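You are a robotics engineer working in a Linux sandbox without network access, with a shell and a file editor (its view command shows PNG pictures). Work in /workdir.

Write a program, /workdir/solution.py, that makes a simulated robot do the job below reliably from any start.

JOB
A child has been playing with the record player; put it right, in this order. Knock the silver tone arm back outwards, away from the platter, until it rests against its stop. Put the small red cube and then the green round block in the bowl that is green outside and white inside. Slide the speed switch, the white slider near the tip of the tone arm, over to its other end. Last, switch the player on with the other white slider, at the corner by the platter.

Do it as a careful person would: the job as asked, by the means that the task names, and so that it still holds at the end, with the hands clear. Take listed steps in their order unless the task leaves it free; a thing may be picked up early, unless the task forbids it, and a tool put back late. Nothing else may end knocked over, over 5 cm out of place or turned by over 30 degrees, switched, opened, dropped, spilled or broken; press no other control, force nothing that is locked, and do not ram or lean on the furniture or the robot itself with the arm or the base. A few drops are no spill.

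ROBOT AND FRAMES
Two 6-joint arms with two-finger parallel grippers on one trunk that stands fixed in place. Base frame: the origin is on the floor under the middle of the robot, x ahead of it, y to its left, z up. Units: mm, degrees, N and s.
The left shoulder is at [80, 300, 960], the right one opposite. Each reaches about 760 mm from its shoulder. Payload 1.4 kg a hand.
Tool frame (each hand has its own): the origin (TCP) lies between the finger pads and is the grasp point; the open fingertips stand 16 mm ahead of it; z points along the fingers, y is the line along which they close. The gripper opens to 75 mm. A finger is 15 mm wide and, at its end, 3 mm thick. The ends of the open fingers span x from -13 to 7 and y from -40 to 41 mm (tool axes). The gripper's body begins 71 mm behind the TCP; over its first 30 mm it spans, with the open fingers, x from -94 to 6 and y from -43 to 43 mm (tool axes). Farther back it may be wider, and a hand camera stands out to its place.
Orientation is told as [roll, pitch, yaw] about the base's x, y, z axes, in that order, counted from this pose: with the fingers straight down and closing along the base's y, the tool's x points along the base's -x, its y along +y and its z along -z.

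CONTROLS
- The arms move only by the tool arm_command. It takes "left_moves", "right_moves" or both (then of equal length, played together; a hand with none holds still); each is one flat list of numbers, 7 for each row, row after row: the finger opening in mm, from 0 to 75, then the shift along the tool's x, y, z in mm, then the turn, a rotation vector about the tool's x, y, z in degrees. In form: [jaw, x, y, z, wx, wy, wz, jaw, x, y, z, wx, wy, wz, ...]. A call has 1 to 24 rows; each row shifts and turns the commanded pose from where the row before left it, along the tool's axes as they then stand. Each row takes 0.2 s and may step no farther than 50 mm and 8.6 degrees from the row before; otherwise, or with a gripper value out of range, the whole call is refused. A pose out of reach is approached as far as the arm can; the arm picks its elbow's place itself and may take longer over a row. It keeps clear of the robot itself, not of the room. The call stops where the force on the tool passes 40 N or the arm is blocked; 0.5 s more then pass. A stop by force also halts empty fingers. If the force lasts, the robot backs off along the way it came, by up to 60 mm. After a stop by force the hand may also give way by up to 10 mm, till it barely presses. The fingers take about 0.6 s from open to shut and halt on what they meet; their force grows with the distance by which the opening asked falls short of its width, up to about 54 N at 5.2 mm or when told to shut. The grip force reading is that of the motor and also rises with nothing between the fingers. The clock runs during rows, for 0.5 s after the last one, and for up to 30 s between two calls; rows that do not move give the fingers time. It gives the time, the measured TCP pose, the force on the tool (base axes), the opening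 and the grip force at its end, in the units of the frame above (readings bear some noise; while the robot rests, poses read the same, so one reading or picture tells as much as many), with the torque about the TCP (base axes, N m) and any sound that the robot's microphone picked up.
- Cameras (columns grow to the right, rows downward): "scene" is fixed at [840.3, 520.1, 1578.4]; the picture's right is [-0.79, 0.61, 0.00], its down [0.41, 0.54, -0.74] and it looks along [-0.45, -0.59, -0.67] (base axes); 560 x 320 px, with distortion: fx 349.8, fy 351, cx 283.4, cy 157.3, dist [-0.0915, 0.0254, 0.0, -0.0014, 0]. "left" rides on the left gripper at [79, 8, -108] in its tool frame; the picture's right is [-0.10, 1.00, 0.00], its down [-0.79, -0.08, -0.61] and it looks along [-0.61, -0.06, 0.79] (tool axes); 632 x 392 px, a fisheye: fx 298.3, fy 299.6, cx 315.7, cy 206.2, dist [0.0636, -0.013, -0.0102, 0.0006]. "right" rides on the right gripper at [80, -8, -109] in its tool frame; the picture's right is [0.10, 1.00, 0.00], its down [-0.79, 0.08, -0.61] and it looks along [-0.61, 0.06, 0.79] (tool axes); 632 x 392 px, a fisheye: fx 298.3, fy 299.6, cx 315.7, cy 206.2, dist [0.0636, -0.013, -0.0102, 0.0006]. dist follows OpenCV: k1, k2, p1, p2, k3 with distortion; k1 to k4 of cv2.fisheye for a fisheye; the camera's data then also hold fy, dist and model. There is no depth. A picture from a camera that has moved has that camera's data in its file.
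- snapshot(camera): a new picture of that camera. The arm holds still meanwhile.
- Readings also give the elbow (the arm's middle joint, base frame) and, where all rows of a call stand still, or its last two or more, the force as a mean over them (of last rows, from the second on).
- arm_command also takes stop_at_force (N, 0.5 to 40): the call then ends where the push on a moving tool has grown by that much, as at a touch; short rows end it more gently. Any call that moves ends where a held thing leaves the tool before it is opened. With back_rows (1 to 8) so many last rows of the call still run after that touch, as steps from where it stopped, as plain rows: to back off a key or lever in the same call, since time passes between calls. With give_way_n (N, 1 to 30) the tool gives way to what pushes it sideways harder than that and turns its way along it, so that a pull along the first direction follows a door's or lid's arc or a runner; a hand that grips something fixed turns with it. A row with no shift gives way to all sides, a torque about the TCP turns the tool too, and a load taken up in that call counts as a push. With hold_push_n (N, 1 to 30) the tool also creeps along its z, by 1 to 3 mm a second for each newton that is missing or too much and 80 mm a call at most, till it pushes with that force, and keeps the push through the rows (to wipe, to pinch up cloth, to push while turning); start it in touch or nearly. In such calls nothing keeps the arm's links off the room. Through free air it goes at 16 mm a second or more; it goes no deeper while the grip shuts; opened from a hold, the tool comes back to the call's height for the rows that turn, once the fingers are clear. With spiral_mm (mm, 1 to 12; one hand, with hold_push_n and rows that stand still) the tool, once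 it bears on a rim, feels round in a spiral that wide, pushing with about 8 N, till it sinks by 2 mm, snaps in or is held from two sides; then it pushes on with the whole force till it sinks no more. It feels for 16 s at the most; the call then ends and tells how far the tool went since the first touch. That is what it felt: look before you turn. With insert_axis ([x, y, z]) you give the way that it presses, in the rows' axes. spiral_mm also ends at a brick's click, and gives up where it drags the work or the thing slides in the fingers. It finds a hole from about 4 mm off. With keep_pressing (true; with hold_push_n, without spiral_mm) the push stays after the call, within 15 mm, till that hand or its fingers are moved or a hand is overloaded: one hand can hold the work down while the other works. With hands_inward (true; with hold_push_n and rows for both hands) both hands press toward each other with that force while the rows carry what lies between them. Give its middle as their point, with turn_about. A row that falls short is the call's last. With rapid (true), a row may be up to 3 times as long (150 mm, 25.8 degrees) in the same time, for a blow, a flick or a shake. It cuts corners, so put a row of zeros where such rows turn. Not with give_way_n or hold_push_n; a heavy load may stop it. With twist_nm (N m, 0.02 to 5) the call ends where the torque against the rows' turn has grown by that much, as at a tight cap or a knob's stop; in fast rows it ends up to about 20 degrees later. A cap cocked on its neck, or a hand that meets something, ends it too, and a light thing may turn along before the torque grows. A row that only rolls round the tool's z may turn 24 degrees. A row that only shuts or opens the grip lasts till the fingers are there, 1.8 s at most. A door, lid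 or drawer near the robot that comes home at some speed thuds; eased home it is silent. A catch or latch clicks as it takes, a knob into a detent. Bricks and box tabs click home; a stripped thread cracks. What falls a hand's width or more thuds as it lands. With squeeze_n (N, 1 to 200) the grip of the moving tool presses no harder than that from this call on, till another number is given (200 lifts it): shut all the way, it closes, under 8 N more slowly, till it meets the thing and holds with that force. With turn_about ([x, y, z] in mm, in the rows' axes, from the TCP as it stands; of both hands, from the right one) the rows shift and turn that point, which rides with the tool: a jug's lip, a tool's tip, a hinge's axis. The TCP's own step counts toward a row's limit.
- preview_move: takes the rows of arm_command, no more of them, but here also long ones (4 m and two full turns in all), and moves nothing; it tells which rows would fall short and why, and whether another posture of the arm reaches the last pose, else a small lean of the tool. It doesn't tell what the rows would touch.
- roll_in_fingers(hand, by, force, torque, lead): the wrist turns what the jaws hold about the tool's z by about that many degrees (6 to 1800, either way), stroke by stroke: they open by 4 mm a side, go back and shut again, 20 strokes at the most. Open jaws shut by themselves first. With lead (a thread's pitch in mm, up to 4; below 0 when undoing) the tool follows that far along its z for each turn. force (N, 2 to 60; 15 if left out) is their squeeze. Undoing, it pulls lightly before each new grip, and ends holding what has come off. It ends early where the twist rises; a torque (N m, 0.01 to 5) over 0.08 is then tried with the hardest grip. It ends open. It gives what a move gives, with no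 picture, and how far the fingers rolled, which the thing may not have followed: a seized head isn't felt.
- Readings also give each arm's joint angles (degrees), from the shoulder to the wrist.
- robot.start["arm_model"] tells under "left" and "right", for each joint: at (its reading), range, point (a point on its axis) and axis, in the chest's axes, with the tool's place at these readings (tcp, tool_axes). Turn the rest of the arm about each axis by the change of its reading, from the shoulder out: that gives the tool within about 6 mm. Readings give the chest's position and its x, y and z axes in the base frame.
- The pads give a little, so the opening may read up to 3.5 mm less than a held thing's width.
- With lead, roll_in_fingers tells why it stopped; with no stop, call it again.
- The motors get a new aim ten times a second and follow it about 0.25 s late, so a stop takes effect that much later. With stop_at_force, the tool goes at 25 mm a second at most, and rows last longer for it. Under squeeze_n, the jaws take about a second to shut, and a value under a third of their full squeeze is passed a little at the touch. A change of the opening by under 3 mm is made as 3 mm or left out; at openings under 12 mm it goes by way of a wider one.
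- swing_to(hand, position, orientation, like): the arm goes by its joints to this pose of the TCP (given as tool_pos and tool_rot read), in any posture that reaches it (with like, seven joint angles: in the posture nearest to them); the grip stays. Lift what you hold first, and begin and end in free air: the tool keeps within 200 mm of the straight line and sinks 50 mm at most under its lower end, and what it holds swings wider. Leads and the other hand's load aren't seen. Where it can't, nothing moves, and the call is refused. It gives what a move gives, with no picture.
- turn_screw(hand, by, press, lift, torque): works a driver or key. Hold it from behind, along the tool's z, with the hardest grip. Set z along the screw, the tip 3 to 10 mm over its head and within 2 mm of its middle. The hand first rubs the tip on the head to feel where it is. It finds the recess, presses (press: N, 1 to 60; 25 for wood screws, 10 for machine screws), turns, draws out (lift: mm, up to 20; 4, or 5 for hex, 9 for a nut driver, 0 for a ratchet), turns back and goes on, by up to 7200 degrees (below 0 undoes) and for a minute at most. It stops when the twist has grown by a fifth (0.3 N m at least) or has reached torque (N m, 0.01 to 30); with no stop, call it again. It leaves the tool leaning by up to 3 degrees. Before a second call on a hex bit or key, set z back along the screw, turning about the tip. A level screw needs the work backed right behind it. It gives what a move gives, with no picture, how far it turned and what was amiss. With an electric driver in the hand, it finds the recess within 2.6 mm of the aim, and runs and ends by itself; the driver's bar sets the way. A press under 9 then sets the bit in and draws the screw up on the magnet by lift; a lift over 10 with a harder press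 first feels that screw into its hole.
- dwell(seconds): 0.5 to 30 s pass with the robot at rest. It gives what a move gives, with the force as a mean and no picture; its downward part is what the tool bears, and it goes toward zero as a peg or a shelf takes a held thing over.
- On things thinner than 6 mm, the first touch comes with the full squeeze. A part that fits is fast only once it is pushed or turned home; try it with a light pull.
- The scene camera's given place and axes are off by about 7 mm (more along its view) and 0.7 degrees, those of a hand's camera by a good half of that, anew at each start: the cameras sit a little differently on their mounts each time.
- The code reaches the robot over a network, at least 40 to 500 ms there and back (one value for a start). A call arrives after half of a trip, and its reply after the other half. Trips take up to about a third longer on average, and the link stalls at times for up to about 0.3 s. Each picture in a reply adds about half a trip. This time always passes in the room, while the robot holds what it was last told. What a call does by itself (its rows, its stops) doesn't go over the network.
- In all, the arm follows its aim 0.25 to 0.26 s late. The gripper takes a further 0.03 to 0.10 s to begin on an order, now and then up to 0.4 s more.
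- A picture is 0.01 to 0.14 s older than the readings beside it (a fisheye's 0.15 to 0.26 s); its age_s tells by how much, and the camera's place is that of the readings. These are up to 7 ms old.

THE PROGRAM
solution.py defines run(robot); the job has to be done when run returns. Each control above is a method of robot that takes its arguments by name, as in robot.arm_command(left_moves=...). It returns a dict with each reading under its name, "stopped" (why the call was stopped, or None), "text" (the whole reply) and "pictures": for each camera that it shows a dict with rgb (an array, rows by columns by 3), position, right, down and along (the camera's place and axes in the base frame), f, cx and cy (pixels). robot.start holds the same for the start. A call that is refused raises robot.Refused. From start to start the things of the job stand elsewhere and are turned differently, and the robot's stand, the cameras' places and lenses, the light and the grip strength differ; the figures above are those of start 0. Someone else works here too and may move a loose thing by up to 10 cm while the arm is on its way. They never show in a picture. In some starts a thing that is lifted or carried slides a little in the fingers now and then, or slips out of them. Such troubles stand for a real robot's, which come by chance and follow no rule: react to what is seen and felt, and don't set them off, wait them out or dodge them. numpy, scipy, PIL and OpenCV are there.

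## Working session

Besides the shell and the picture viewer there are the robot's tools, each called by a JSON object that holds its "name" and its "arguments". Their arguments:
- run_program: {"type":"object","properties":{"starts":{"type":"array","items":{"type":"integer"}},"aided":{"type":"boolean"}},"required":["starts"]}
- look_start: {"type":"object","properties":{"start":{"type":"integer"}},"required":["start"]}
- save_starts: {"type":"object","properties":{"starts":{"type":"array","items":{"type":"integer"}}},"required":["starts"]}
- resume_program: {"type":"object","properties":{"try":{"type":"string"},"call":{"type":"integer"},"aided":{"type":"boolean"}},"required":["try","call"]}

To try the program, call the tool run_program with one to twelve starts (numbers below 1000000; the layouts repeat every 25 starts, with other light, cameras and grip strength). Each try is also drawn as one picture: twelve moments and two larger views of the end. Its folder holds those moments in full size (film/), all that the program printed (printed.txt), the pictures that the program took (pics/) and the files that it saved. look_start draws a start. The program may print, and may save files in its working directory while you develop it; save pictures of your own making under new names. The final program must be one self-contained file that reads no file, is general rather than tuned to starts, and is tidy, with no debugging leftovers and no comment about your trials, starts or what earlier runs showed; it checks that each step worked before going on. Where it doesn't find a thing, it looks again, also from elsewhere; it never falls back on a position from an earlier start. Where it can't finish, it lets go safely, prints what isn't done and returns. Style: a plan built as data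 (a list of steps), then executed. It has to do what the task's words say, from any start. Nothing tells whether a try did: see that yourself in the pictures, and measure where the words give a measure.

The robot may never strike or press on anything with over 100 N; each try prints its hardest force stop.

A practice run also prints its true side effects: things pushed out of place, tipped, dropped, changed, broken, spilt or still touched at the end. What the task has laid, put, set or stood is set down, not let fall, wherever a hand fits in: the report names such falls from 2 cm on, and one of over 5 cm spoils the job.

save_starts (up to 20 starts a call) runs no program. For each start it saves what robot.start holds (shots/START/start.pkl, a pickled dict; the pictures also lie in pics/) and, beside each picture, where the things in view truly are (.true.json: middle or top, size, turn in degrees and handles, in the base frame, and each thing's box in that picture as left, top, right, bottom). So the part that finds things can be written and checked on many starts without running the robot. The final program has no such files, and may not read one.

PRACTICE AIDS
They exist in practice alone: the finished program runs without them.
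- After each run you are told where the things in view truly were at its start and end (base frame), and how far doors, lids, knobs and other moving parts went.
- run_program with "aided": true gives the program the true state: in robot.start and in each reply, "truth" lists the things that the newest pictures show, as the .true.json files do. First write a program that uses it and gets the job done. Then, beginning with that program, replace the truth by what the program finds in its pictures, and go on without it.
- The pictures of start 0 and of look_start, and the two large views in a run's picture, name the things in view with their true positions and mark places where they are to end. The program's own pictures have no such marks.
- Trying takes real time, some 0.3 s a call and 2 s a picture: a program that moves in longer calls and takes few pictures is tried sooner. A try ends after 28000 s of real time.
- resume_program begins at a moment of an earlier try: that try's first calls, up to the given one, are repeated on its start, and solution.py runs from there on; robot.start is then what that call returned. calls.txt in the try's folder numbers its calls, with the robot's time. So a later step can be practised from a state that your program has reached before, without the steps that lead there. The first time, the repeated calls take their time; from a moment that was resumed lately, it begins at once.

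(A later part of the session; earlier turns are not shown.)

```bash
cd /workdir && cat src/30_hand.py src/50_job.py
```

```text
# ------------------------------------------------------------------ one hand

# What lies between an arm's readings and the truth: the place of its base in the
# player's frame, an offset for each joint, and a shift of the tool.
FIRST_DOUBT = spread(20, 20, 20, 1.5, 1, 0.01, 3, 3, 3, 3, 3, 3)
DRIFT_PER_METRE = spread(3, 3, 3, 0.3, 0.5, 0.001, 1.5, 1.5, 1.5, 1, 1, 1)
MOUNT_DOUBT = spread(3, 3, 3, 0.3, 0.3, 0.3)


class Hand:
    """One arm with its camera. It takes and gives true poses in the player's frame."""

    def __init__(self, robot, side):
        self.robot, self.side = robot, side
        self.base = frame(ARM_BASES[side])
        self._read(robot.start)
        heading = self.joints[0]
        self.home = pointing(380 * compass(heading) + 90 * Z, heading, 42)
        self.aim = self.reading  # the commanded pose, counted from the arm's base
        self.trim = np.zeros(3)  # learnt shift that makes the readings meet the aim
        self.opening = WIDE_OPEN
        self.parked = self.in_step = self.located = False
        self.errors, self.doubt = np.zeros(12), FIRST_DOUBT
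        self.held = self.grip = None  # a block, and its pose in the tool's frame
        self.mount = inv(self.base @ self.reading) @ View(robot.start["pictures"][side]).pose

    def _read(self, reply):
        turn = Rotation.from_euler("xyz", reply[self.side + "_tool_rot"], degrees=True)
        tool = frame(reply[self.side + "_tool_pos"], np.degrees(turn.as_rotvec()))
        self.reading = inv(self.base) @ tool @ about(Y, 180)
        self.joints = inverse_kinematics(self.reading)[0]
        self.width = reply[self.side + "_grip_width"]

    def set_player(self, player):
        """Start the error model from the player's rough pose in the base frame."""
        level = about(Z, bearing(player[:3, 0]), place(player))
        self.errors = np.r_[place(inv(level) @ self.base), -bearing(player[:3, 0]), np.zeros(8)]
        self.doubt, self.located = FIRST_DOUBT, False

    def true_pose(self, reading, errors=None):
        errors = self.errors if errors is None else errors
        joints = inverse_kinematics(reading)[0]
        return (frame(errors[..., :3]) @ forward_kinematics(joints + errors[..., 3:9])
                @ inv(forward_kinematics(joints)) @ reading @ frame(errors[..., 9:]))

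    @property
    def pose(self):
        return self.true_pose(self.reading)

    def solve(self, poses):
        """The joint readings that go with true poses, and the reach to spare."""
        joints, spare = inverse_kinematics(frame(-self.errors[:3]) @ poses @ frame(-self.errors[9:]))
        return joints - self.errors[3:9], spare

    def heading_to(self, points):
        return bearing(points - self.errors[:3])

    def distance_to(self, points):
        return norm((points - self.errors[:3])[..., :2])

    def is_near(self, poses, shift, turn):
        step = inv(self.pose) @ poses
        return (norm(place(step)) < shift) & (norm(turn_of(step)) < turn)

    @property
    def load(self):
        """The corners of the held block, in the tool's frame."""
        return [apply(self.grip, self.held.solid.corners)] if self.held else []

    @property
    def has_lost_hold(self):
        return self.held is not None and self.width < 15

    def picture(self):
        return View(self.robot.snapshot(camera=self.side)["pictures"][self.side])

    def calibrate_mount(self, view):
        """Find how the camera sits on the hand, from the outlines of the open fingers."""
        outlines = [Outline(edge, finger_edge, 30, convex=False)
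                    for edge in both_fingers(FINGER_EDGE, self.width)]

        def to_camera(values):
            return frame(values[..., :3], values[..., 3:]) @ inv(self.mount)

        fit = fit_edges(view, outlines, to_camera, np.zeros(6), MOUNT_DOUBT, (20, 14, 8, 4, 3))
        if fit.share > 0.4:
            self.mount = inv(to_camera(fit.values))

    def look(self):
        """Take a picture, and learn from the player in it where the hand truly is."""
        view = self.picture()
        if not self.located:
            self.calibrate_mount(view)
        palm = box_corners((100, 110, 50), (-44, 0, -85))
        view.pose = self.mount
        for part in (*finger_points(self.width), palm):
            view.free &= ~grown(view.cover(part), 2)

        def to_camera(errors):
            return inv(self.true_pose(self.reading, errors) @ self.mount)

        if (self.pose @ self.mount)[2, 3] > 40:
            leans = [(0, 0)] if self.located else product((0, -6, 6), repeat=2)
            searches = (20, 12, 8, 4, 3) if self.located else (40, 30, 20, 14, 8, 6, 4, 3)
            fit = max((fit_edges(view, PLAYER_OUTLINES, to_camera, self.errors, self.doubt, searches,
                                 begin=self.errors + np.r_[np.zeros(6), lean, np.zeros(4)])
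                       for lean in leans), key=lambda fit: fit.count)
            if fit.share > 0.3 and fit.count * fit.share > 20:
                self.errors, self.doubt, self.located = fit.values, fit.doubt, True
        view.pose = self.pose @ self.mount
        if self.held:
            self.check_grip(view)
        return view

    def check_grip(self, view):
        """Note how the held block has slid in the fingers, and mask it in the view."""
        pose, fit = fit_pose(view, [block_outline(self.held)], self.pose @ self.grip,
                             (1, 1, 8, 1, 1, 0.3), (40, 25, 12, 6, 3))
        if fit.share > 0.5:
            self.grip = inv(self.pose) @ pose
        view.free &= ~grown(view.cover(apply(self.pose, *self.load)), 3)

    def _send(self, aims, pause=2):
        """Command the aims one after the other, then stand still for some rows."""
        rows = []
        for aim in aims:
            step = inv(self.aim) @ aim
            parts = int(max(norm(place(step)) / 48, norm(turn_of(step)) / 8)) + 1
            for part in range(parts):
                shift = place(step) @ frame(turn=turn_of(step) * part / parts)[:3, :3]
                rows.append([self.opening, *shift / parts, *turn_of(step) / parts])
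            self.doubt = self.doubt + DRIFT_PER_METRE * (norm(place(step)) + 2) / 1000
            self.aim = aim
        rows += [[self.opening, 0, 0, 0, 0, 0, 0]] * pause
        for first in range(0, len(rows), 24):
            moves = np.ravel(rows[first:first + 24]).astype(float).tolist()
            reply = self.robot.arm_command(**{self.side + "_moves": moves})
            self._read(reply)
            if reply["stopped"] or "out of reach" in reply["text"]:
                self.aim, self.in_step = self.reading, False
                raise Trouble(f"the {self.side} arm stopped: {reply['stopped'] or 'out of reach'}")
        if self.has_lost_hold:
            raise Trouble(f"the {self.held.name} has slipped out of the fingers")

    @staticmethod
    def _give(joints, force):
        """How far the soft joints must be led ahead to exert a force (arm's axes)."""
        nudged = place(forward_kinematics(joints[..., None, :] + 0.01 * np.eye(7, 6, -1)))
        levers = (nudged[..., 1:, :] - nudged[..., :1, :]) / np.radians(0.01) / 1000
        return np.degrees(levers @ force / STIFFNESS)

    def move(self, *waypoints, stride=10, bear=0):
        """Go along the waypoints, leading the joints' friction and bearing down by some N."""
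        self.parked = False
        joints = self.solve(glide([self.pose, *waypoints], stride))[0]
        lead, aims = np.zeros(6), []
        for before, after in zip(joints, joints[1:]):
            lead = np.clip(lead + 4 * (after - before), -FRICTION_LAG, FRICTION_LAG)
            aims.append(after + lead + self._give(after, -bear * Z))
        self._send(self._within_reach(frame(self.trim) @ forward_kinematics(np.array(aims))))

    @staticmethod
    def _within_reach(aims):
        return forward_kinematics(inverse_kinematics(aims)[0])

    def settle(self, goal, rise=30):
        """Come down to a goal, and do so again while the readings miss it."""
        for _ in range(3):
            self.move(raised(goal, rise), goal, stride=6)
            miss = place(forward_kinematics(self.solve(goal)[0])) - place(self.reading)
            self.trim = np.clip(self.trim + np.clip(0.5 * miss, -3, 3), -8, 8)
            if np.abs(miss).max() < 3:
                break

    def push_harder(self, track, direction, force):
        """Add some N to a push, while holding the tool on its line through a pose."""
        level = frame(direction * (direction @ (place(self.pose) - place(track)))) @ track
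        joints = self.solve(level)[0]
        push = force * direction @ about(Z, self.errors[3])[:3, :3]
        wanted = forward_kinematics(joints + self._give(joints, push))
        aim = frame(place(self.aim) + place(wanted) - place(self.reading),
                    turn_of(wanted @ inv(self.reading) @ self.aim))
        self._send(self._within_reach(glide([self.aim, aim], 8)[1:]))

    def relax(self):
        """Stop pressing on whatever the hand touches."""
        self._send(self._within_reach(glide([self.aim, frame(self.trim) @ self.reading], 20)[1:]))

    def set_jaws(self, opening):
        self.opening = opening
        self._send([], pause=3)

    def swing_home(self):
        """Go to the rest pose by an absolute command, which also makes the aim known."""
        tool = self.base @ self.home @ about(Y, 180)
        angles = Rotation.from_matrix(tool[:3, :3]).as_euler("xyz", degrees=True)
        self._read(self.robot.swing_to(hand=self.side, position=place(tool).tolist(),
                                       orientation=angles.tolist()))
        self.aim, self.parked, self.in_step = self.home, True, True


# -------------------------------------------------------------------- the job

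PLATTER_TURNS = sorted(range(-180, 180, 10), key=abs)
LONGEST_STROKE = 70
VIEWPOINTS = [(0, 0), (0, -30), (0, 30), (130, 0), (-130, 0), (50, 15), (-50, -15)]  # aside, swing
PUSH_STEP, STRONGEST_PUSH = 3, 30


class Job:
    """The hands, what they know of the scene, and the things that they can do."""

    def __init__(self, robot):
        self.robot = robot
        self.hands = [Hand(robot, side) for side in ARM_BASES]
        self.scene = Scene()
        self.player = None  # its pose in the base frame, as the scene camera has it
        self.fresh = set()  # the things seen since a hand last touched anything
        self.knob_goals = {POWER: POWER.ends[1]}
        self.shoves = Counter()

    # Looking

    def scene_view(self):
        return View(self.robot.snapshot(camera="scene")["pictures"]["scene"])

    def get_bearings(self):
        """Find the player, and where each hand that can reach it truly is."""
        view = View(self.robot.start["pictures"]["scene"])
        self.player = rough = find_player(view)
        if rough is None:
            for hand in self.hands:
                hand.swing_home()
            view = self.scene_view()
            self.player = rough = find_player(view)
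        for hand in self.hands:
            rough = find_player(hand.picture()) if rough is None else rough
        if rough is None:
            raise Trouble("the record player is not in sight")
        if self.player is not None:
            view.pose = inv(self.player) @ view.pose
            self.observe(view)
        work = np.array([self.scene.whereabouts(thing) for thing in (SPEED, POWER, BOWL)])
        for hand in self.hands:
            hand.set_player(rough)
        self.hands = [hand for hand in self.hands if hand.distance_to(work).min() < 700]
        for hand in self.hands:
            hand.swing_home()
        for hand in self.hands:
            self.look(hand)
            for swing in (0, -30, 30):
                if not hand.located:
                    self.overlook(hand, np.zeros(3), swing)
            if not hand.located:
                raise Trouble(f"the {hand.side} camera does not make out the player")

    def observe(self, view):
        """Bring the scene up to date with a view, and return the things seen in it."""
        scene, seen = self.scene, set()
        if (bowl := find_bowl(view)) is not None:
            for block in scene.in_bowl:
                scene.blocks[block] = frame(bowl - scene.bowl) @ scene.blocks[block]
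            scene.bowl = bowl
            seen.add(BOWL)
        for block in {CUBE, ROUND_BLOCK} - {hand.held for hand in self.hands}:
            if (found := find_block(view, block, scene)) is not None:
                scene.blocks[block], inside = found
                scene.in_bowl = scene.in_bowl | {block} if inside else scene.in_bowl - {block}
                seen.add(block)
        if (angle := find_tone_arm(view)) is not None:
            scene.arm_angle = angle
            seen.add(TONE_ARM)
        for slider in (SPEED, POWER):
            if (y := find_knob(view, slider)) is not None:
                scene.knobs[slider] = y
                self.knob_goals.setdefault(slider, max(slider.ends, key=lambda end: abs(end - y)))
                seen.add(slider)
        return seen

    def look(self, hand):
        seen = self.observe(hand.look())
        self.fresh |= seen
        return seen

    def overlook(self, hand, spot, swing):
        """Look at a spot from as steeply above as the arm can reach."""
        heading = hand.heading_to(spot) + swing
        back = (215 - spot[2]) * np.tan(np.radians(TILTS + 13))
        cameras = (*spot[:2], 215) - np.outer(back, compass(heading))
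        poses = pointing(cameras, heading, TILTS) @ frame(-place(hand.mount))
        self.travel(hand, poses[np.minimum(hand.solve(poses)[1], 5).argmax()], WIDE_OPEN)
        self.look(hand)

    def find(self, thing):
        """Make sure that a thing has just been seen, looking from one place after another."""
        for (aside, swing), rank in product(VIEWPOINTS, range(2)):
            spot = self.scene.whereabouts(thing) + aside * Y
            hands = [hand for hand in self.hands if hand.held] or sorted(
                self.hands, key=lambda hand: hand.distance_to(spot) + 150 * hand.parked)
            if thing not in self.fresh and rank < len(hands):
                self.overlook(hands[rank], spot, swing)
            if thing in self.fresh:
                return
            if rank == 0 and self.player is not None:
                view = self.scene_view()
                view.pose = inv(self.player) @ view.pose
                self.observe(view)
        raise Missing(f"the {getattr(thing, 'name', thing)} is not in sight")

    # Moving about

    def travel(self, hand, goal, opening):
        """Take a hand to a pose by the lowest way that clears everything."""
        for other in self.hands:
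            if other is not hand and hand.parked:
                self.park(other)
        if not hand.held:
            hand.opening = opening
        start, routes = hand.pose, []
        for rise in range(0, 161, 20):
            level = min(start[2, 3], goal[2, 3]) + rise
            route = [raised(end, max(level - end[2, 3], 0)) for end in (start, goal)] + [goal]
            poses = hand.true_pose(forward_kinematics(hand.solve(glide([start, *route], 8))[0]))
            room = np.min([self.scene.room(poses, width, load=hand.load)
                           for width in (hand.width, hand.opening)], axis=0)
            routes.append((min(room.min(), room[0] - 3, room[-1] - 3, 18), route))
        hand.move(*max(routes, key=lambda entry: entry[0])[1], stride=18 if hand.held else 28)

    def park(self, hand):
        if not hand.parked:
            self.travel(hand, hand.true_pose(hand.home), WIDE_OPEN)
            hand.parked = True

    def best_way(self, planner, hands, turns):
        """The cheapest option of any hand, and the turn of the platter that it needs first."""
        best, best_turn = Option(), 0
        for turn in turns:
            toll = 3 + abs(turn) / 60 if turn else 0
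            if toll + 3 < best.cost:
                option = cheapest(planner(hand, self.scene.turned(turn)) for hand in hands)
                if option.cost + toll < best.cost:
                    best, best_turn = option._replace(cost=option.cost + toll), turn
        return best, best_turn

    def line_up(self, planner, subject=None, hands=None, turns=(0,)):
        """Hover over a piece of work and look, until the plan for it holds from there."""
        looker = None
        for _ in range(14):
            option, turn = self.best_way(planner, hands or self.hands, turns)
            if option.hand is None:
                raise Trouble("no hand can get there")
            hover = raised(option.pose, option.rise)
            if turn:
                self.turn_platter(turn / np.ceil(abs(turn) / LONGEST_STROKE))
                looker = None
            elif looker is option.hand and looker.is_near(hover, 16, 11):
                self.fresh.clear()
                return option
            else:
                looker = option.hand
                self.travel(looker, raised(hover, 40 * looker.parked), option.opening)
                if subject not in self.look(looker) | {None}:
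                    before = self.scene.whereabouts(subject)
                    self.fresh.discard(subject)
                    self.find(subject)
                    stayed = norm(self.scene.whereabouts(subject) - before) < 6
                    looker, subject = None, None if stayed else subject
        raise Trouble("the hand could not be lined up with its work")

    # Working

    def turn_platter(self, turn):
        """Drag the platter round with a fingertip, to bring a block within reach."""
        for turn in (turn, turn / 2, turn / 4):
            planner = partial(plan_platter_stroke, turn)
            if self.best_way(planner, self.hands, (0,))[0].hand:
                break
        option = self.line_up(planner)
        hand = option.hand
        hand.settle(raised(option.pose, 5))
        hand.move(option.pose, bear=3)
        hand.move(*option.path, stride=7, bear=3)
        hand.relax()
        hand.move(raised(hand.pose, HOVER))
        self.scene = self.scene.turned(turn)
        self.look(hand)
        for block in self.scene.on_platter():
            self.find(block)

    def shove(self, thing, option, direction):
        """Push a thing along the option's path, harder and harder until the hand gets there.

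        A last push seats it against its stop; each new try adds another such push.
        """
        hand, end = option.hand, option.path[-1]
        self.shoves[thing] += 1
        seatings = self.shoves[thing]
        hand.settle(option.pose)
        hand.move(*option.path, stride=5)
        for _ in range(STRONGEST_PUSH // PUSH_STEP):
            seatings -= direction @ place(end - hand.pose) < 8
            hand.push_harder(end, direction, PUSH_STEP)
            if not seatings:
                break
        hand.relax()
        clear = frame(-5 * direction) @ hand.pose
        hand.move(clear, raised(clear, HOVER))

    def rest_tone_arm(self, tone_arm):
        self.shove(tone_arm, self.line_up(plan_tone_arm_push, turns=PLATTER_TURNS[::3]), -Y)

    def tone_arm_rests(self, _):
        return self.scene.arm_angle < 1.6

    def slide(self, slider):
        end = self.knob_goals[slider]
        option = self.line_up(partial(plan_slide, slider, end))
        self.shove(slider, option, slider.toward(end) * Y)

    def is_slid(self, slider):
        end = self.knob_goals[slider]
        return (end - self.scene.knobs[slider]) * slider.toward(end) < 1.6

    def pick_up(self, block):
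        """Grasp and lift a block with the hand that is best placed for it."""
        planner = partial(plan_grasp, block, onward_costs(self.hands, self.scene))
        option = self.line_up(planner, block, turns=PLATTER_TURNS)
        hand, pose = option.hand, self.scene.blocks[block]
        hand.opening = option.opening
        hand.settle(option.pose, 35)
        hand.set_jaws(0)
        if min(abs(hand.width + 1 - size) for size in block.solid.size) > 5:
            hand.set_jaws(option.opening)
            hand.move(raised(hand.pose, HOVER))
            raise Trouble(f"the fingers did not get a good hold of the {block.name}")
        skew = (bearing(hand.pose[:3, 1]) - bearing(pose[:3, 1]) + 45) % 90 - 45
        hand.grip = inv(hand.pose) @ about(Z, skew, place(pose)) @ frame(-place(pose)) @ pose
        hand.grip[1, 3] = 0  # the closing fingers have squared and centred it
        hand.held = block
        del self.scene.blocks[block]
        hand.move(raised(hand.pose, 30))
        return hand

    def set_down(self, option):
        """Lower the held block until it is borne, let go and draw back."""
        hand = option.hand
        hand.settle(frame(10 * Z) @ option.pose, 0.6 * option.rise)
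        for depth in (4, 7, 10, 13, 16):
            goal = frame(-depth * Z) @ option.pose
            hand.move(goal, stride=4)
            if hand.pose[2, 3] - goal[2, 3] > 3:
                break
        hand.relax()
        if hand.pose[2, 3] - option.pose[2, 3] > 18:
            hand.move(raised(option.pose, option.rise))
            raise Trouble(f"something is in the way of the {hand.held.name}")
        self.scene.blocks[hand.held], hand.held = hand.pose @ hand.grip, None
        hand.set_jaws(min(option.opening, WIDE_OPEN))
        hand.move(raised(hand.pose, option.rise))

    def put_in_bowl(self, block):
        """Take a block to the bowl, by way of the deck if it takes both hands to reach."""
        if self.scene.bowl is None:
            self.find(BOWL)
        for _ in self.hands:
            hand = next((hand for hand in self.hands if hand.held), None) or self.pick_up(block)
            taker = min(self.hands, key=lambda each: each.distance_to(self.scene.bowl))
            plan_relay = partial(plan_deck_drop, taker)
            detour = plan_relay(hand, self.scene).cost + (60 if taker is hand else 20)
            if plan_bowl_drop(hand, self.scene).cost < detour:
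                self.set_down(self.line_up(plan_bowl_drop, BOWL, [hand]))
                return
            self.set_down(self.line_up(plan_relay, hands=[hand]))

    def is_in_bowl(self, block):
        return block in self.scene.in_bowl

    # Getting out of trouble

    def recover(self):
        """Note what has left the fingers, and take a stopped arm up and home."""
        for hand in self.hands:
            if hand.has_lost_hold:
                self.scene.lost[hand.held], hand.held = place(hand.pose) * (1, 1, 0), None
            if not hand.in_step and hand.located:
                hand.move(raised(hand.pose, max(130 - hand.pose[2, 3], 10)))
                hand.swing_home()

    def withdraw(self):
        """Set down whatever is still held, and take the hands out of the way."""
        for hand in self.hands:
            if hand.held:
                self.set_down(self.line_up(partial(plan_deck_drop, hand), hands=[hand]))
            if hand.located:
                self.park(hand)

    def persist(self, action, tries):
        """Repeat an action until it returns without trouble and without False."""
        for _ in range(tries):
            try:
                self.recover()
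                if action() is not False:
                    return True
            except (Trouble, self.robot.Refused) as trouble:
                print(f"Trouble: {trouble}.")
                self.fresh.clear()
                if isinstance(trouble, Missing):
                    break
        return False

    def advance(self, step):
        """Look whether a step holds; if it does not, work on it and return False."""
        if not any(hand.held == step.thing for hand in self.hands):
            self.find(step.thing)
            if step.holds(self, step.thing):
                return True
        step.work(self, step.thing)
        return False


class Step(NamedTuple):
    text: str
    thing: object
    work: Callable
    holds: Callable
    tries: int


PLAN = [
    Step("knock the tone arm back to its stop", TONE_ARM, Job.rest_tone_arm, Job.tone_arm_rests, 5),
    Step("put the red cube in the bowl", CUBE, Job.put_in_bowl, Job.is_in_bowl, 9),
    Step("put the green round block in the bowl", ROUND_BLOCK, Job.put_in_bowl, Job.is_in_bowl, 9),
    Step("slide the speed switch to its other end", SPEED, Job.slide, Job.is_slid, 5),
    Step("switch the player on", POWER, Job.slide, Job.is_slid, 5),
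]


def execute(job, plan):
    """Do the steps in order, going back to any that has come undone. Returns those left."""
    for index, step in enumerate(plan):
        undone = [earlier for earlier in plan[:index] if not earlier.holds(job, earlier.thing)]
        for count, current in enumerate(undone + [step]):
            if not job.persist(partial(job.advance, current), current.tries):
                return undone[count:] + plan[index:]
            print(f"Done: {current.text}.")
    return []


def run(robot):
    job = Job(robot)
    left = execute(job, PLAN) if job.persist(job.get_bearings, 2) else PLAN
    job.persist(job.withdraw, 3)
    for step in left:
        print(f"Not done: {step.text}.")
```

```bash
cd /workdir && cat src/20_vision.py src/90_debug.py src/95_slip.py src/96_lying.py; cat tmp/fake.py; cat tmp/sm.py; cat tmp/ed.py; ls runs
```

```text
# ------------------------------------------------------- pictures and fitting

class View:
    """A picture with its lens, the pose of its camera and its unobstructed part."""

    def __init__(self, picture):
        self.image = cv2.GaussianBlur(np.asarray(picture["rgb"], np.float32), (0, 0), 0.6)
        self.focal = np.array([picture["f"], picture["fy"]])
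        self.centre = np.array([picture["cx"], picture["cy"]])
        self.distortion = np.array(picture["dist"], float)
        self.fisheye = picture["model"] == "fisheye"
        axes = np.transpose([picture["right"], picture["down"], picture["along"]])
        self.pose = frame(picture["position"], turn_of(axes))
        rows, columns = np.indices(self.image.shape[:2])
        self.free = norm((np.dstack([columns, rows]) - self.centre) / self.focal) < 1.1

    def pixels(self, points):
        """Where points, given in the camera's frame, show in the picture."""
        if self.fisheye:
            angle = np.arctan2(norm(points[..., :2]), points[..., 2])
            gain = np.polyval([*self.distortion[::-1], 1], np.minimum(angle, 1.3)**2)
            return unit(points[..., :2]) * (angle * gain)[..., None] * self.focal + self.centre
        k1, k2, p1, p2, k3 = self.distortion
        flat = np.clip(points[..., :2] / np.maximum(points[..., 2:], 1), -1.2, 1.2)
        square = dot(flat, flat)[..., None]
        gain = np.polyval([k3, k2, k1, 1], square) + 2 * (flat @ (p2, p1))[..., None]
        return (flat * gain + square * (p2, p1)) * self.focal + self.centre

    def project(self, points):
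        return self.pixels((points - place(self.pose)) @ self.pose[:3, :3])

    def ray(self, pixel):
        """The direction in which a pixel looks."""
        ray = Z.copy()
        for _ in range(25):
            ray[:2] += (pixel - self.pixels(ray)) / self.focal
        return self.pose[:3, :3] @ unit(ray)

    def hit(self, ray, height):
        return place(self.pose) + ray * (height - self.pose[2, 3]) / ray[2]

    def cover(self, points):
        """The part of the picture that a convex body covers."""
        mask = np.zeros(self.free.shape, np.uint8)
        hull = cv2.convexHull(np.round(16 * self.project(points)).astype(np.int32))
        return cv2.fillConvexPoly(mask, hull, 1, shift=4) > 0


def sample(layer, pixels):
    """A layer's values at a table of pixels; zero outside the picture."""
    return cv2.remap(np.asarray(layer, np.float32), pixels.astype(np.float32), None,
                     cv2.INTER_LINEAR)


def grown(mask, margin):
    return cv2.dilate(mask.astype(np.uint8), np.ones((2 * margin + 1,) * 2, np.uint8)) > 0


class Outline(NamedTuple):
    """An edge to look for: that of a convex body, or a line through the corners."""
    corners: np.ndarray
    divides: Callable  # tests the colours just inside and just outside
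    contrast: float
    weight: float = 1
    widest_search: int = 99
    convex: bool = True

    def trace(self, view, to_camera):
        """Points along the edge, with their outward normals in the picture."""
        line = self.corners
        if self.convex:
            sight = line - place(inv(to_camera))
            axis = -Z if sight[:, 2].max() < -5 else unit(sight.mean(axis=0))
            flat = sight / (sight @ axis)[:, None] @ np.linalg.svd(axis[None])[2][1:].T
            hull = cv2.convexHull(flat.astype(np.float32), returnPoints=False)[:, 0]
            line = line[np.r_[hull, hull[0]]]
        marks = np.r_[0, np.cumsum(norm(np.diff(line, axis=0)))]

        def along(lengths):
            points = np.stack([np.interp(lengths, marks, axis) for axis in line.T], axis=-1)
            return points, view.pixels(apply(to_camera, points))

        fine = np.linspace(0, marks[-1], 500)
        shown = along(fine)[1]
        run = np.r_[0, np.cumsum(norm(np.diff(shown, axis=0)))]
        count = int(np.clip(run[-1] / 5, 24, 500))
        even = np.interp((np.arange(count) + 0.5) * run[-1] / count, run, fine)
        tangents = unit(along(even + 0.3)[1] - along(even - 0.3)[1])
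        winding = np.sign(cv2.contourArea(shown.astype(np.float32), oriented=True))
        return along(even)[0], winding * tangents[:, ::-1] * (1, -1)

    def match(self, view, to_camera, search):
        """The points in view, their normals, their edge pixels and if these were found."""
        points, normals = self.trace(view, to_camera)
        expected = view.pixels(apply(to_camera, points))
        steps = np.arange(-search - 3, search + 4)
        scans = expected[:, None] + steps[:, None] * normals[:, None]
        colours, free = sample(view.image, scans), sample(view.free, scans) > 0.99
        inside, outside = colours[:, :-4], colours[:, 4:]
        slope = dot(colours[:, 3:-1] - colours[:, 1:-3], unit(outside - inside))
        fitting = self.divides(inside, outside) & free[:, :-4] & free[:, 4:]
        before, at, after, steps = slope[:, :-2], slope[:, 1:-1], slope[:, 2:], steps[3:-3]
        peaks = fitting[:, 1:-1] & (at >= before) & (at >= after) & (at > self.contrast)
        best = np.argmax(peaks * at * (1 - 0.5 * (steps / search)**2), axis=1)
        before, at, after, found = (a[np.arange(len(best)), best]
                                    for a in (before, at, after, peaks))
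        offsets = steps[best] + 0.5 * (before - after) / np.minimum(before - 2 * at + after, -1e-3)
        edges = expected + np.where(found, offsets, 0)[:, None] * normals
        shown = free[:, search + 3] | found
        return points[shown], normals[shown], edges[shown], self.weight * found[shown]


class Fit(NamedTuple):
    values: np.ndarray
    doubt: np.ndarray  # covariance of the values
    count: int  # edge points that agree with the picture
    share: float  # their share of the edge points in view


def spread(*deviations):
    return np.diag(np.square(deviations, dtype=float))


def fit_edges(view, outlines, to_camera, guess, doubt, searches, begin=None):
    """Find the values for which to_camera(values) lays the outlines on the picture's edges.

    The guess and its doubt are the prior; the search narrows through the given widths.
    """
    values = np.array(guess if begin is None else begin, float)
    nudges = np.vstack([np.zeros(len(values)), 0.01 * np.eye(len(values))])
    prior = inv(doubt)
    for search in searches:
        matches = [outline.match(view, to_camera(values), search)
                   for outline in outlines if search <= outline.widest_search]
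        points, normals, edges, trust = map(np.concatenate, zip(*matches))
        for _ in range(5):
            misses = dot(view.pixels(apply(to_camera(values + nudges), points)) - edges, normals)
            slopes = (misses[1:] - misses[0]) / 0.01
            weighted = slopes * trust / (1 + (misses[0] / max(0.6, search / 5))**2)
            certainty = weighted @ slopes.T + prior
            values -= np.linalg.solve(certainty, weighted @ misses[0] + prior @ (values - guess))
    count = int(np.sum((trust > 0) & (np.abs(misses[0]) < 1)))
    return Fit(values, inv(certainty), count, count / max(len(points), 1))


def fit_pose(view, outlines, pose, deviations, searches):
    """Refine a thing's pose, given the doubt in its position and in its turn."""
    def moved(values):
        return frame(place(pose) + values[..., :3], values[..., 3:]) @ frame(-place(pose)) @ pose

    fit = fit_edges(view, outlines, lambda values: inv(view.pose) @ moved(values),
                    np.zeros(6), spread(*deviations), searches)
    return moved(fit.values), fit


def deck_edge(inside, outside):
    duller = np.ptp(inside, axis=-1) < 0.3 * np.ptp(outside, axis=-1) + 6
    return duller & is_wood(outside) & (outside[..., 0] > 1.4 * inside[..., 0] + 10)


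def mat_edge(inside, outside):
    return is_grey(outside) & (brightness(inside) < np.minimum(brightness(outside), 70))


def pale_edge(inside, outside):
    return is_grey(inside) & is_grey(outside) & (brightness(inside) > brightness(outside))


def cap_edge(inside, outside):
    return is_yellow(inside) & (brightness(outside) < 0.5 * brightness(inside))


def finger_edge(inside, outside):
    return is_grey(inside) & (outside[..., 0] > 1.5 * inside[..., 0] + 10)


def rim_edge(inside, outside):
    return is_white(inside) & (whiteness(outside) < 0.7 * whiteness(inside))


def block_outline(block):
    def block_edge(inside, outside):
        vivid = np.ptp(outside, axis=-1) > 0.4 * np.ptp(inside, axis=-1)
        return block.has_colour(inside) & ~(block.has_colour(outside) & vivid)

    return Outline(block.solid.corners, block_edge, 20)


PLAYER_OUTLINES = [
    Outline(np.array([(158, 160, -3.8), (-160, 160, -4.3), (-160, -240, -4.3), (158, -240, -3.8)]),
            deck_edge, 22, convex=False),
    Outline(rings((18.5, 14.6), (18.5, 19.2), (10.3, 26)), cap_edge, 35),
    Outline(rings((119.5, 9.6), (119.5, MAT), count=90), mat_edge, 20, 0.4, 8),
    Outline(rings((PLATTER_RADIUS, 0.6), (PLATTER_RADIUS, 12.1), count=90), pale_edge, 14, 0.4, 8),
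]


# ------------------------------------------------------------ finding things

def player_candidates(view):
    """Poses (base frame) at which the view shows a dark deck framed with wood, best first."""
    cell = 8
    plan = np.dstack(np.meshgrid(np.arange(-200, 1300, cell), np.arange(-1100, 1100, cell), 0))
    patch = np.dstack(np.meshgrid(*[np.arange(-36, 37) * cell] * 2, 0))
    dark = is_grey(view.image) & (brightness(view.image) < 110)
    wood = is_wood(view.image) * np.minimum(np.ptp(view.image, axis=-1) / 80, 1)
    stencils = {}
    for yaw in range(-90, 90, 5):
        beyond = np.max(np.abs(patch @ about(Z, yaw)[:3, :2]) - (160, 200), axis=-1)
        stencils[yaw] = [np.float32(part / part.sum())
                         for part in (beyond < 0, (beyond > 0) & (beyond < 14))]
    found = []
    for height in range(660, 1100, 40):
        pixels = view.project(plan + height * Z)
        layers = [sample(layer, pixels) for layer in (dark, wood - 0.5 * dark)]
        for yaw, parts in stencils.items():
            score = sum(cv2.filter2D(layer, -1, part) for layer, part in zip(layers, parts))
            middle = plan.reshape(-1, 3)[score.argmax()] + height * Z
            facing = yaw if compass(yaw) @ middle > 0 else yaw + 180
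            found.append((score.max(), about(Z, facing, middle) @ frame(40 * Y)))
    return [pose for _, pose in sorted(found, key=lambda entry: -entry[0])[:12]]


def find_player(view):
    """The player's pose in the base frame, or None."""
    fits = [fit_pose(view, PLAYER_OUTLINES, pose, (60, 60, 60, 0.3, 0.3, 6), (20, 12, 8, 4, 3))
            for pose in player_candidates(view)]
    pose, fit = max(fits, key=lambda entry: entry[1].count)
    return pose if fit.count > 50 and fit.share > 0.3 else None


def find_tone_arm(view):
    """The angle at which a thin bright line runs out from the pivot, or None."""
    _, aside, height = place(view.pose) - ARM_PIVOT - TUBE_HEIGHT * Z
    if height < max(70, abs(aside) / 1.5):
        return None
    angles = np.arange(-5, 52, 0.2)
    arm = tone_arm_frame(angles)
    tube = apply(arm, np.linspace((50, 0, TUBE_HEIGHT), (180, 0, TUBE_HEIGHT), 27))
    across = unit(np.cross(tube - place(view.pose), arm[:, None, :3, 0]))
    layer = whiteness(view.image) * view.free
    lines = [sample(layer, view.project(tube + offset * across))
             for offset in (-6.5, -3, -1, 1, 3, 6.5)]
    ridge = np.mean(lines[1:-1], axis=0) - np.maximum(lines[0], lines[-1])
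    score = np.sqrt(np.maximum(ridge, 0)).mean(axis=1)
    if np.mean(ridge[score.argmax()] > 12) < 0.6:
        return None
    return np.average(angles, weights=np.maximum(score - 0.9 * score.max(), 0))


def find_knob(view, slider):
    """The y of a slider's white knob, or None."""
    slot = knob_place(np.linspace(min(slider.ends) - 2, max(slider.ends) + 2, 21))
    shown = view.project(slot[:, None] + 0.7 * KNOB.corners)
    middle = slot[sample(whiteness(view.image), shown).mean(axis=1).argmax()]
    if sample(view.free, shown).mean() < 0.4 or norm(middle - place(view.pose)) > 330:
        return None
    pose, fit = fit_pose(view, [Outline(KNOB.corners, pale_edge, 40)], frame(middle),
                         (0.5, 4, 0.5, 0.1, 0.1, 0.1), (5, 3, 2))
    return pose[1, 3] if fit.count >= 9 and fit.share > 0.5 else None


def find_bowl(view):
    """The middle of the rim of a bowl that is white inside and green outside, or None."""
    spots = np.stack(grid(np.arange(-300, 301, 10), np.arange(-700, 601, 10), BOWL_RIM), axis=-1)
    spots = spots[CASE.distance(CASE_POSE, spots) > 50]

    def share(layer, points):
        pixels = view.project(spots[:, None] + points)
        shown = sample(view.free, pixels).mean(axis=1)
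        return sample(layer & view.free, pixels).mean(axis=1) / np.maximum(shown, 0.5)

    white = is_white(view.image)
    score = (share(white, rings((25, 0), (50, 0), (66, 0), count=12))
             - share(white, rings((84, 0), count=24)))
    score += 0.2 * (share(is_green(view.image), rings((75, -10), (70, -28), count=24)) > 0)
    if score.max() < 0.7 or view.pose[2, 3] < 40:
        return None
    pose, fit = fit_pose(view, [Outline(rings((BOWL_RADIUS, 0), count=60), rim_edge, 30)],
                         frame(spots[score.argmax()]), (20, 20, 4, 0.7, 0.7, 0.1), (16, 8, 4, 3))
    return place(pose) if fit.count >= 15 and fit.share > 0.35 else None


def colour_patches(mask):
    """The largest connected patches of a mask, each with its middle pixel."""
    _, labels, stats, middles = cv2.connectedComponentsWithStats(mask.astype(np.uint8))
    areas = stats[1:, cv2.CC_STAT_AREA]
    return [(labels == index + 1, middles[index + 1])
            for index in np.argsort(-areas)[:4] if areas[index] >= 30]


def find_block(view, block, scene):
    """A block's pose and whether it is in the bowl, or None.

    Each patch of its colour is tried as the block standing or lying on each surface.
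    """
    bowl, last_seen, coloured = scene.bowl, scene.whereabouts(block), block.has_colour(view.image)
    others = is_red(view.image) | is_green(view.image) | is_yellow(view.image)
    known, mouth = view.free & (coloured | ~grown(others & ~coloured, 1)), False
    if bowl is not None:
        mouth = view.cover(bowl + rings((BOWL_RADIUS - 4, 0)))
        known &= mouth | ~view.cover(bowl + rings((80, 0), (72, -35), (45, -68)))

    def overlap(patch, pose):
        shape = view.cover(apply(pose, block.solid.corners))
        return np.sum(shape & patch) / max(np.sum(shape & known | patch), 0.8 * shape.sum())

    def plausible(middle, floor, inside):
        if inside:
            return norm((middle - bowl)[:2]) < 55
        sight = np.linspace(place(view.pose), (*middle[:2], floor + 8), 80)
        return (surface_under(middle)[1] == floor and Scene().distance(middle) > 11
                and Scene().distance(sight).min() > 0)

    stances = [about(Z, np.arange(0, 90, 15))]
    if block.solid.round:
        stances = [frame()[None], about(Z, np.arange(0, 180, 20)) @ about(Y, 90)]
    outline, found = block_outline(block), []
    for (patch, pixel), turns in product(colour_patches(coloured & known), stances):
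        ray = view.ray(pixel)
        half = apply(turns[0], block.solid.corners)[:, 2].max()
        floors = [(MAT, False), (DECK, False), (TABLE, False)]
        if np.sum(patch & mouth) > 0.7 * patch.sum():
            floors[-1] = (bowl[2] - BOWL_DEPTH + 3, True)
        for floor, inside in floors if ray[2] < -0.18 else ():
            spots = view.hit(ray, floor + half), (*last_seen[:2], floor + half)
            pose = max(np.vstack([frame(spot) @ turns for spot in spots]),
                       key=partial(overlap, patch))
            if overlap(patch, pose) < 0.35:
                continue
            sway = (4, 15, 15) if inside else (0.7, 0.3, 0.3)
            pose, fit = fit_pose(view, [outline], pose, (20, 20, *sway, 20), (8, 5, 3, 2))
            stayed = norm((place(pose) - last_seen) / (18, 18, 9)) < 1
            hemmed_in = np.mean(~known[grown(patch, 3) & ~patch])
            score = (overlap(patch, pose) + 0.5 * fit.share + 0.15 * pose[2, 2]
                     + (0.1 if stayed else -0.7 * hemmed_in))
            enough = 0.65 if inside and norm(last_seen - bowl) < 130 else 1.15
            if score > enough and plausible(place(pose), floor, inside):
                found.append((score + 0.3 * stayed, pose, inside))
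    return max(found, key=lambda entry: entry[0])[1:] if found else None




# ---- development wrapper
import pickle, time, traceback
_LOG, _TXT = [], []
_run = run
def _f(x): return str(np.round(np.asarray(x, float), 1).tolist()).replace(' ', '')
def _p(T): return _f(place(T)) + 'h%.0f t%.0f' % (bearing(np.cross(T[:3, 1], Z)), tilt_of(T))
def _say(*a): _TXT.append('%d|%.0f ' % (_Rb.n, _Rb.clock) + ' '.join(map(str, a)))
def _fault(r, k, kw): return None
class _Rb:
    n = 0; clock = 0; pics = 0
    def __init__(s, r):
        s.r = r; s.start = r.start; s.Refused = r.Refused
        if len(r.start.get('pictures', ())) < 3:
            s.start = dict(r.arm_command(left_moves=[75., 0, 0, 0, 0, 0, 0] * 4, right_moves=[75., 0, 0, 0, 0, 0, 0] * 4))
            s.start['pictures'] = {c: r.snapshot(camera=c)['pictures'][c] for c in ('scene', 'left', 'right')}
    def __getattr__(s, k):
        def call(**kw):
            r = _fault(s.r, k, kw) or getattr(s.r, k)(**kw); _Rb.n += 1; _Rb.clock = r.get('clock', _Rb.clock)
            if k == 'snapshot': _Rb.snap = r; _Rb.pics += 1
            else: _Rb.last = r
            if r['stopped'] or 'out of reach' in r['text']: _say('STOP', r['stopped'], r['text'][:150].replace('\n', ' '))
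            return r
        return call
def _wrap(cls, name, after=None, before=None):
    f = getattr(cls, name)
    def g(s, *a, **k):
        b = before(s, *a, **k) if before else None
        r = f(s, *a, **k)
        if after: after(s, r, b, *a, **k)
        return r
    setattr(cls, name, g)
_fe = fit_edges
def fit_edges(v, o, *a, **k):
    r = _fe(v, o, *a, **k)
    if o is PLAYER_OUTLINES and r.count >= getattr(v, 'fit', r).count: v.fit = r
    return r
def _F(h): return 'F' + _f(_Rb.last[h.side + '_wrist_force']) + ' w%.1f' % h.width
def _looked(h, v, b):
    ft = getattr(v, 'fit', Fit(0, 0, 0, 0))
    _say(' look#%d' % len(_LOG), h.side[0], _p(h.pose), 'd', _f(place(h.pose) - place(b[0])), '%.1f' % norm(turn_of(inv(b[0]) @ h.pose)), ft.count, '%.2f' % ft.share)
    _LOG.append(dict(n=_Rb.n, side=h.side, pic=_Rb.snap['pictures'][h.side], truth=_Rb.snap.get('truth'), free=np.packbits(v.free), pose=v.pose, reading=h.reading, width=h.width, mount=h.mount, before=b, tool=h.pose, held=h.held and h.held.name, grip=h.grip))
    v.entry = _LOG[-1]
_wrap(Hand, 'look', _looked, lambda h: (h.pose, h.errors, h.doubt))
_wrap(Hand, 'move', lambda h, r, b, *w, **k: _say('  move', h.side[0], _p(w[-1]), 'miss', _f(place(h.pose) - place(w[-1])), _F(h)))
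_wrap(Hand, 'push_harder', lambda h, r, b, t, d, f: _say('  push', 'miss', _f(place(h.pose) - place(t)), _f(turn_of(h.pose @ inv(t))), _F(h)))
_wrap(Hand, 'check_grip', lambda h, r, b, v: _say('  grip', _f(place(h.pose @ h.grip) - place(h.pose @ b)), 'level', level_tilt(h.grip)), lambda h, v: h.grip)
_wrap(Hand, 'relax', lambda h, r, b: _say('  relax', _p(h.pose), _F(h)))
_wrap(Hand, 'set_jaws', lambda h, r, b, o: _say('  jaws %.0f' % o, _p(h.pose), _F(h)))
def _obs(j, seen, b, v):
    s = j.scene; o = []
    for t in seen:
        if t == BOWL: o.append('bowl' + _f(s.bowl))
        elif t == TONE_ARM: o.append('arm%.1f' % s.arm_angle)
        elif t in s.knobs: o.append(t.name[:5] + '%.1f' % s.knobs[t])
        else: o.append(t.name[:3] + _f(place(s.blocks[t])) + 'y%.0f up%.2f' % (bearing(s.blocks[t][:3, 1]) % 90, s.blocks[t][2, 2]) + ' IN' * (t in s.in_bowl))
    _say('   sees' if v.fisheye else '   SCENE sees', *sorted(o))
    if hasattr(v, 'entry'): v.entry['scene'] = (s.arm_angle, s.bowl, {k.name: p for k, p in s.blocks.items()}, [k.name for k in s.in_bowl], {k.name: y for k, y in s.knobs.items()})
_wrap(Job, 'observe', _obs)
_wrap(Job, 'best_way', lambda j, r, b, p, *a: _say('plan', getattr(p, 'func', p).__name__, 'cost %.1f' % r[0].cost, 'turn', r[1], r[0].hand and (r[0].hand.side[0] + _p(r[0].pose)), '%.1fs' % (time.process_time() - b)), lambda *a: time.process_time())
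_MOV = []
_wrap(Hand, '_send', lambda h, r, b, aims, **k: _MOV.append((_Rb.n, h.side, b, np.array(aims), h.reading, h.trim, _Rb.last[h.side + '_wrist_force'])), lambda h, *a, **k: (h.aim, h.reading))
def print(*a, _print=print):
    _say('>>>', *a)
    if not str(a[0]).startswith('Done'): _print(_Rb.n, *a)
def run(robot):
    try: _run(_Rb(robot))
    except Exception: print(traceback.format_exc()[-1500:])
    print('pics', _Rb.pics, 'cpu %.0f' % time.process_time())
    open('log.txt', 'w').write('\n'.join(_TXT) + '\n'); pickle.dump(_LOG, open('log.pkl', 'wb')); pickle.dump(_MOV, open('mov.pkl', 'wb'))

_J = []; _done = set(); _rng = []
_wrap(Job, '__init__', lambda j, r, b, rb: (_J.append(j), _rng.append(np.random.default_rng(int(rb.start['pictures']['scene']['rgb'].astype(int).sum())))))
def _fault(r, k, kw):
    if k != 'arm_command': return
    (key, m), = kw.items(); h = [h for h in _J[0].hands if h.side == key[:-6]][0]; m = np.reshape(m, (-1, 7))
    if not h.held or h.held in _done or len(m) < 12 or _rng[0].random() > 0.5: return
    n = _rng[0].integers(4, len(m)); _done.add(h.held)
    r.arm_command(**{key: m[:n].ravel().tolist()})
    rep = r.arm_command(**{key: [40., 0, 0, 0, 0, 0, 0] * 4 + [0.] * 7 * 4})
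    rep['stopped'] = 'injected slip'; return rep

_J = []; _done = {CUBE}
_wrap(Job, '__init__', lambda j, r, b, rb: _J.append(j))
def _fault(r, k, kw):
    if k != 'arm_command': return
    (key, m), = kw.items(); h = [h for h in _J[0].hands if h.side == key[:-6]][0]; m = np.reshape(m, (-1, 7))
    if not h.held or h.held in _done: return
    if h.held is CUBE:
        T = h.pose; n = 0; edge = (_J[0].scene.bowl[1] + 75 - 250) / 2
        for n, row in enumerate(m):
            T = T @ frame(row[1:4], row[4:])
            if T[1, 3] < edge + 6: break
        else: return
        r.arm_command(**{key: m[:n + 1].ravel().tolist()})
    else:
        r.arm_command(**{key: [0., 3, 0, -3, 0, 0, 0] * 2 + [0., 0, 0, 0, 0, 0, 8] * 10})
    _done.add(h.held)
    rep = r.arm_command(**{key: [70., 0, 0, 0, 0, 0, 0] * 4 + [70., 0, 0, -10, 0, 0, 0] * 5 + [0.] * 7 * 5})
    rep['stopped'] = 'injected slip'; return rep
import sys;sys.path.insert(0,'.')
import solution as S,pickle,tr,time
from solution import *
from builtins import print
from cam import pframe
class Fake:
    class Refused(Exception):pass
    def __init__(s,st):
        s.start=st;s.T={k:frame(st[k+'_tool_pos'],np.degrees(Rotation.from_euler('xyz',st[k+'_tool_rot'],degrees=True).as_rotvec()))@about(Y,180) for k in ARM_BASES};s.w={k:75 for k in ARM_BASES};s.t=0
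        s.q={k:inverse_kinematics(frame(-np.array(ARM_BASES[k]))@s.T[k])[0] for k in s.T}
    def follow(s,k):
        q=inverse_kinematics(frame(-np.array(ARM_BASES[k]))@s.T[k])[0];s.q[k]=np.clip(s.q[k],q-FRICTION_LAG,q+FRICTION_LAG)
    def rep(s):
        r=dict(stopped=None,text='',clock=s.t)
        for k in s.T:
            T=frame(ARM_BASES[k])@forward_kinematics(s.q[k]);r[k+'_tool_pos']=place(T);r[k+'_tool_rot']=Rotation.from_matrix((T@about(Y,180))[:3,:3]).as_euler('xyz',degrees=True);r[k+'_grip_width']=s.w[k];r[k+'_wrist_force']=[0,0,0]
        return r
    def arm_command(s,**kw):
        (k,m),=[(k,m) for k,m in kw.items() if k.endswith('moves')];k=k[:-6];m=np.reshape(m,(-1,7))
        for r in m:
            assert norm(r[1:4])<50 and norm(r[4:])<8.6;s.T[k]=s.T[k]@frame(r[1:4],r[4:]);s.t+=.2;s.follow(k)
        s.w[k]=29 if r[0]==0 and (not m.any() or s.w[k]==29) else r[0];s.t+=.5
        return s.rep()
    def swing_to(s,hand,position,orientation):
        s.T[hand]=frame(position,np.degrees(Rotation.from_euler('xyz',orientation,degrees=True).as_rotvec()))@about(Y,180);s.follow(hand);return s.rep()
for s in map(int,sys.argv[1:]):
    st=pickle.load(open(f'shots/{s%20}/start.pkl','rb'));T=tr.truth(s%20);o,R=pframe(T.values());f=lambda p:R.T@(np.array(p)-o)
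    P=frame(o,turn_of(R));rng=np.random.default_rng(s)
    a,b,yaw=f(T['cube block']['centre']),f(T['round block']['centre']),T['cube block']['yaw']
    if s>=20:
        while 1:
            a,b=[compass(rng.uniform(0,360))*rng.uniform(38,102)+z*Z for z in(30,45)];yaw=rng.uniform(0,90)
            if norm(a-b)>60:break
    def gb(j):
        for h in j.hands:h.set_player(P);h.located=True;h.swing_home()
        j.scene=Scene(22,f(T['cereal bowl']['centre'])+[0,0,34],{CUBE:about(Z,yaw,a),ROUND_BLOCK:frame(b)},knobs={SPEED:-146,POWER:140});j.knob_goals[SPEED]=-130
        j.hands=[h for h in j.hands if h.distance_to(np.zeros(3))<900]
    def look(j,h):
        al={CUBE,ROUND_BLOCK,BOWL,TONE_ARM,SPEED,POWER};j.fresh|=al;S._Rb.pics+=1
        j.scene.in_bowl={k for k,p in j.scene.blocks.items() if norm(place(p)-j.scene.bowl)<70};return al
    def shove(j,t,opt,d):
        opt.hand.move(opt.pose,*opt.path,raised(opt.path[-1],45))
        if opt.opening==0:j.scene.arm_angle=0
        else:k=SPEED if d[1]>0 else POWER;j.scene.knobs[k]=j.knob_goals[k]
    Job.get_bearings=gb;Job.look=look;Job.shove=shove;S._TXT.clear();S._Rb.n=S._Rb.pics=0;t=time.time()
    S._run(S._Rb(Fake(st)));L=[x.split(' ',2)[2][5:].rsplit(' ',1)[0].replace('cost ','').replace(' turn 0','') for x in S._TXT if ' plan ' in x]
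    print('==',s,'calls',S._Rb.n,'looks',S._Rb.pics,'clock %.0f cpu %.0f'%(S._Rb.clock,time.time()-t));import re
    print(' | '.join(re.sub(r'\.\d(?=[,\]])','',x) for i,x in enumerate(L) if i+1==len(L) or x[:6]!=L[i+1][:6] or x[:5]=='slide' and i%2==len(L)%2-1+2*(len(L)%2==0)))
import sys,re,numpy as np
num=lambda s:np.array(eval(s))
for r in sys.argv[1:]:
    L=open(r+'/log.txt').read().split('\n');o=[];last={};rep=0;pm=None;W=[];push=[];low=[]
    for i,l in enumerate(L):
        n=l.split('|')[0]
        if m:=re.search(r' move . (\S+ \S+) miss (\S+)',l):
            rep+=m[1]==pm;pm=m[1]
        if m:=re.search(r'grip (\S+) level',l):
            if np.abs(num(m[1])).max()>2.5:o.append(n+'grip'+m[1])
        if m:=re.search(r'look#(\d+) .* d (\S+) (\S+) (\d+) (\S+)',l):
            if int(m[1])>1 and np.abs(num(m[2])).max()>9:o.append('#'+m[1]+'d'+m[2])
            if float(m[5])<.45 or int(m[4])<30:low.append('#%s:%s/%s'%(m[1],m[4],m[5]))
        if ' sees ' in l and 'SCENE' not in l:
            for k,p in re.findall(r'(bowl|red|gre)(\[.*?\])',l):
                p=num(p)
                if k in last and np.linalg.norm(p-last[k])>14 and (k=='bowl' or last[k][2]>0):o.append('%s %s%s>%s'%(n,k,last[k].astype(int),p.astype(int)))
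                last[k]=p
        if m:=re.search(r'jaws 0 (\[.*?\]).* w(\S+)',l):W.append(m[2]);last.pop('red',0);last.pop('gre',0)
        if 'platter_stroke' in l or 'relax' in l:last.pop('red',0);last.pop('gre',0)
        if ' push ' in l:
            if ' push ' in L[i-1]:push[-1]+=1
            else:push.append(1)
        if 'Trouble' in l or 'STOP' in l or 'Not done' in l or (' SCENE' in l and int(n)>2):o.append(l[:110])
    print(r[5:],'rep',rep,'w',' '.join(W),'push',push,*low,'|','; '.join(o))
def sub(f,a,b):
    s=open(f).read(); assert s.count(a)==1,(f,a,s.count(a)); open(f,'w').write(s.replace(a,b))
M='src/10_model.py';V='src/20_vision.py';H='src/30_hand.py';P='src/40_plan.py';J='src/50_job.py';D='src/90_debug.py'
002_start5
003_start0
004_start0
005_start8
006_start11
006_start18
006_start3
006_start5
007_start3
008_start3
009_start0
009_start1
009_start18
009_start5
010_start2
010_start4
010_start6
010_start7
010_start8
010_start9
011_start10
011_start11
011_start12
011_start13
011_start14
011_start15
012_start16
012_start17
012_start19
012_start28
013_start26
013_start38
014_start26
```

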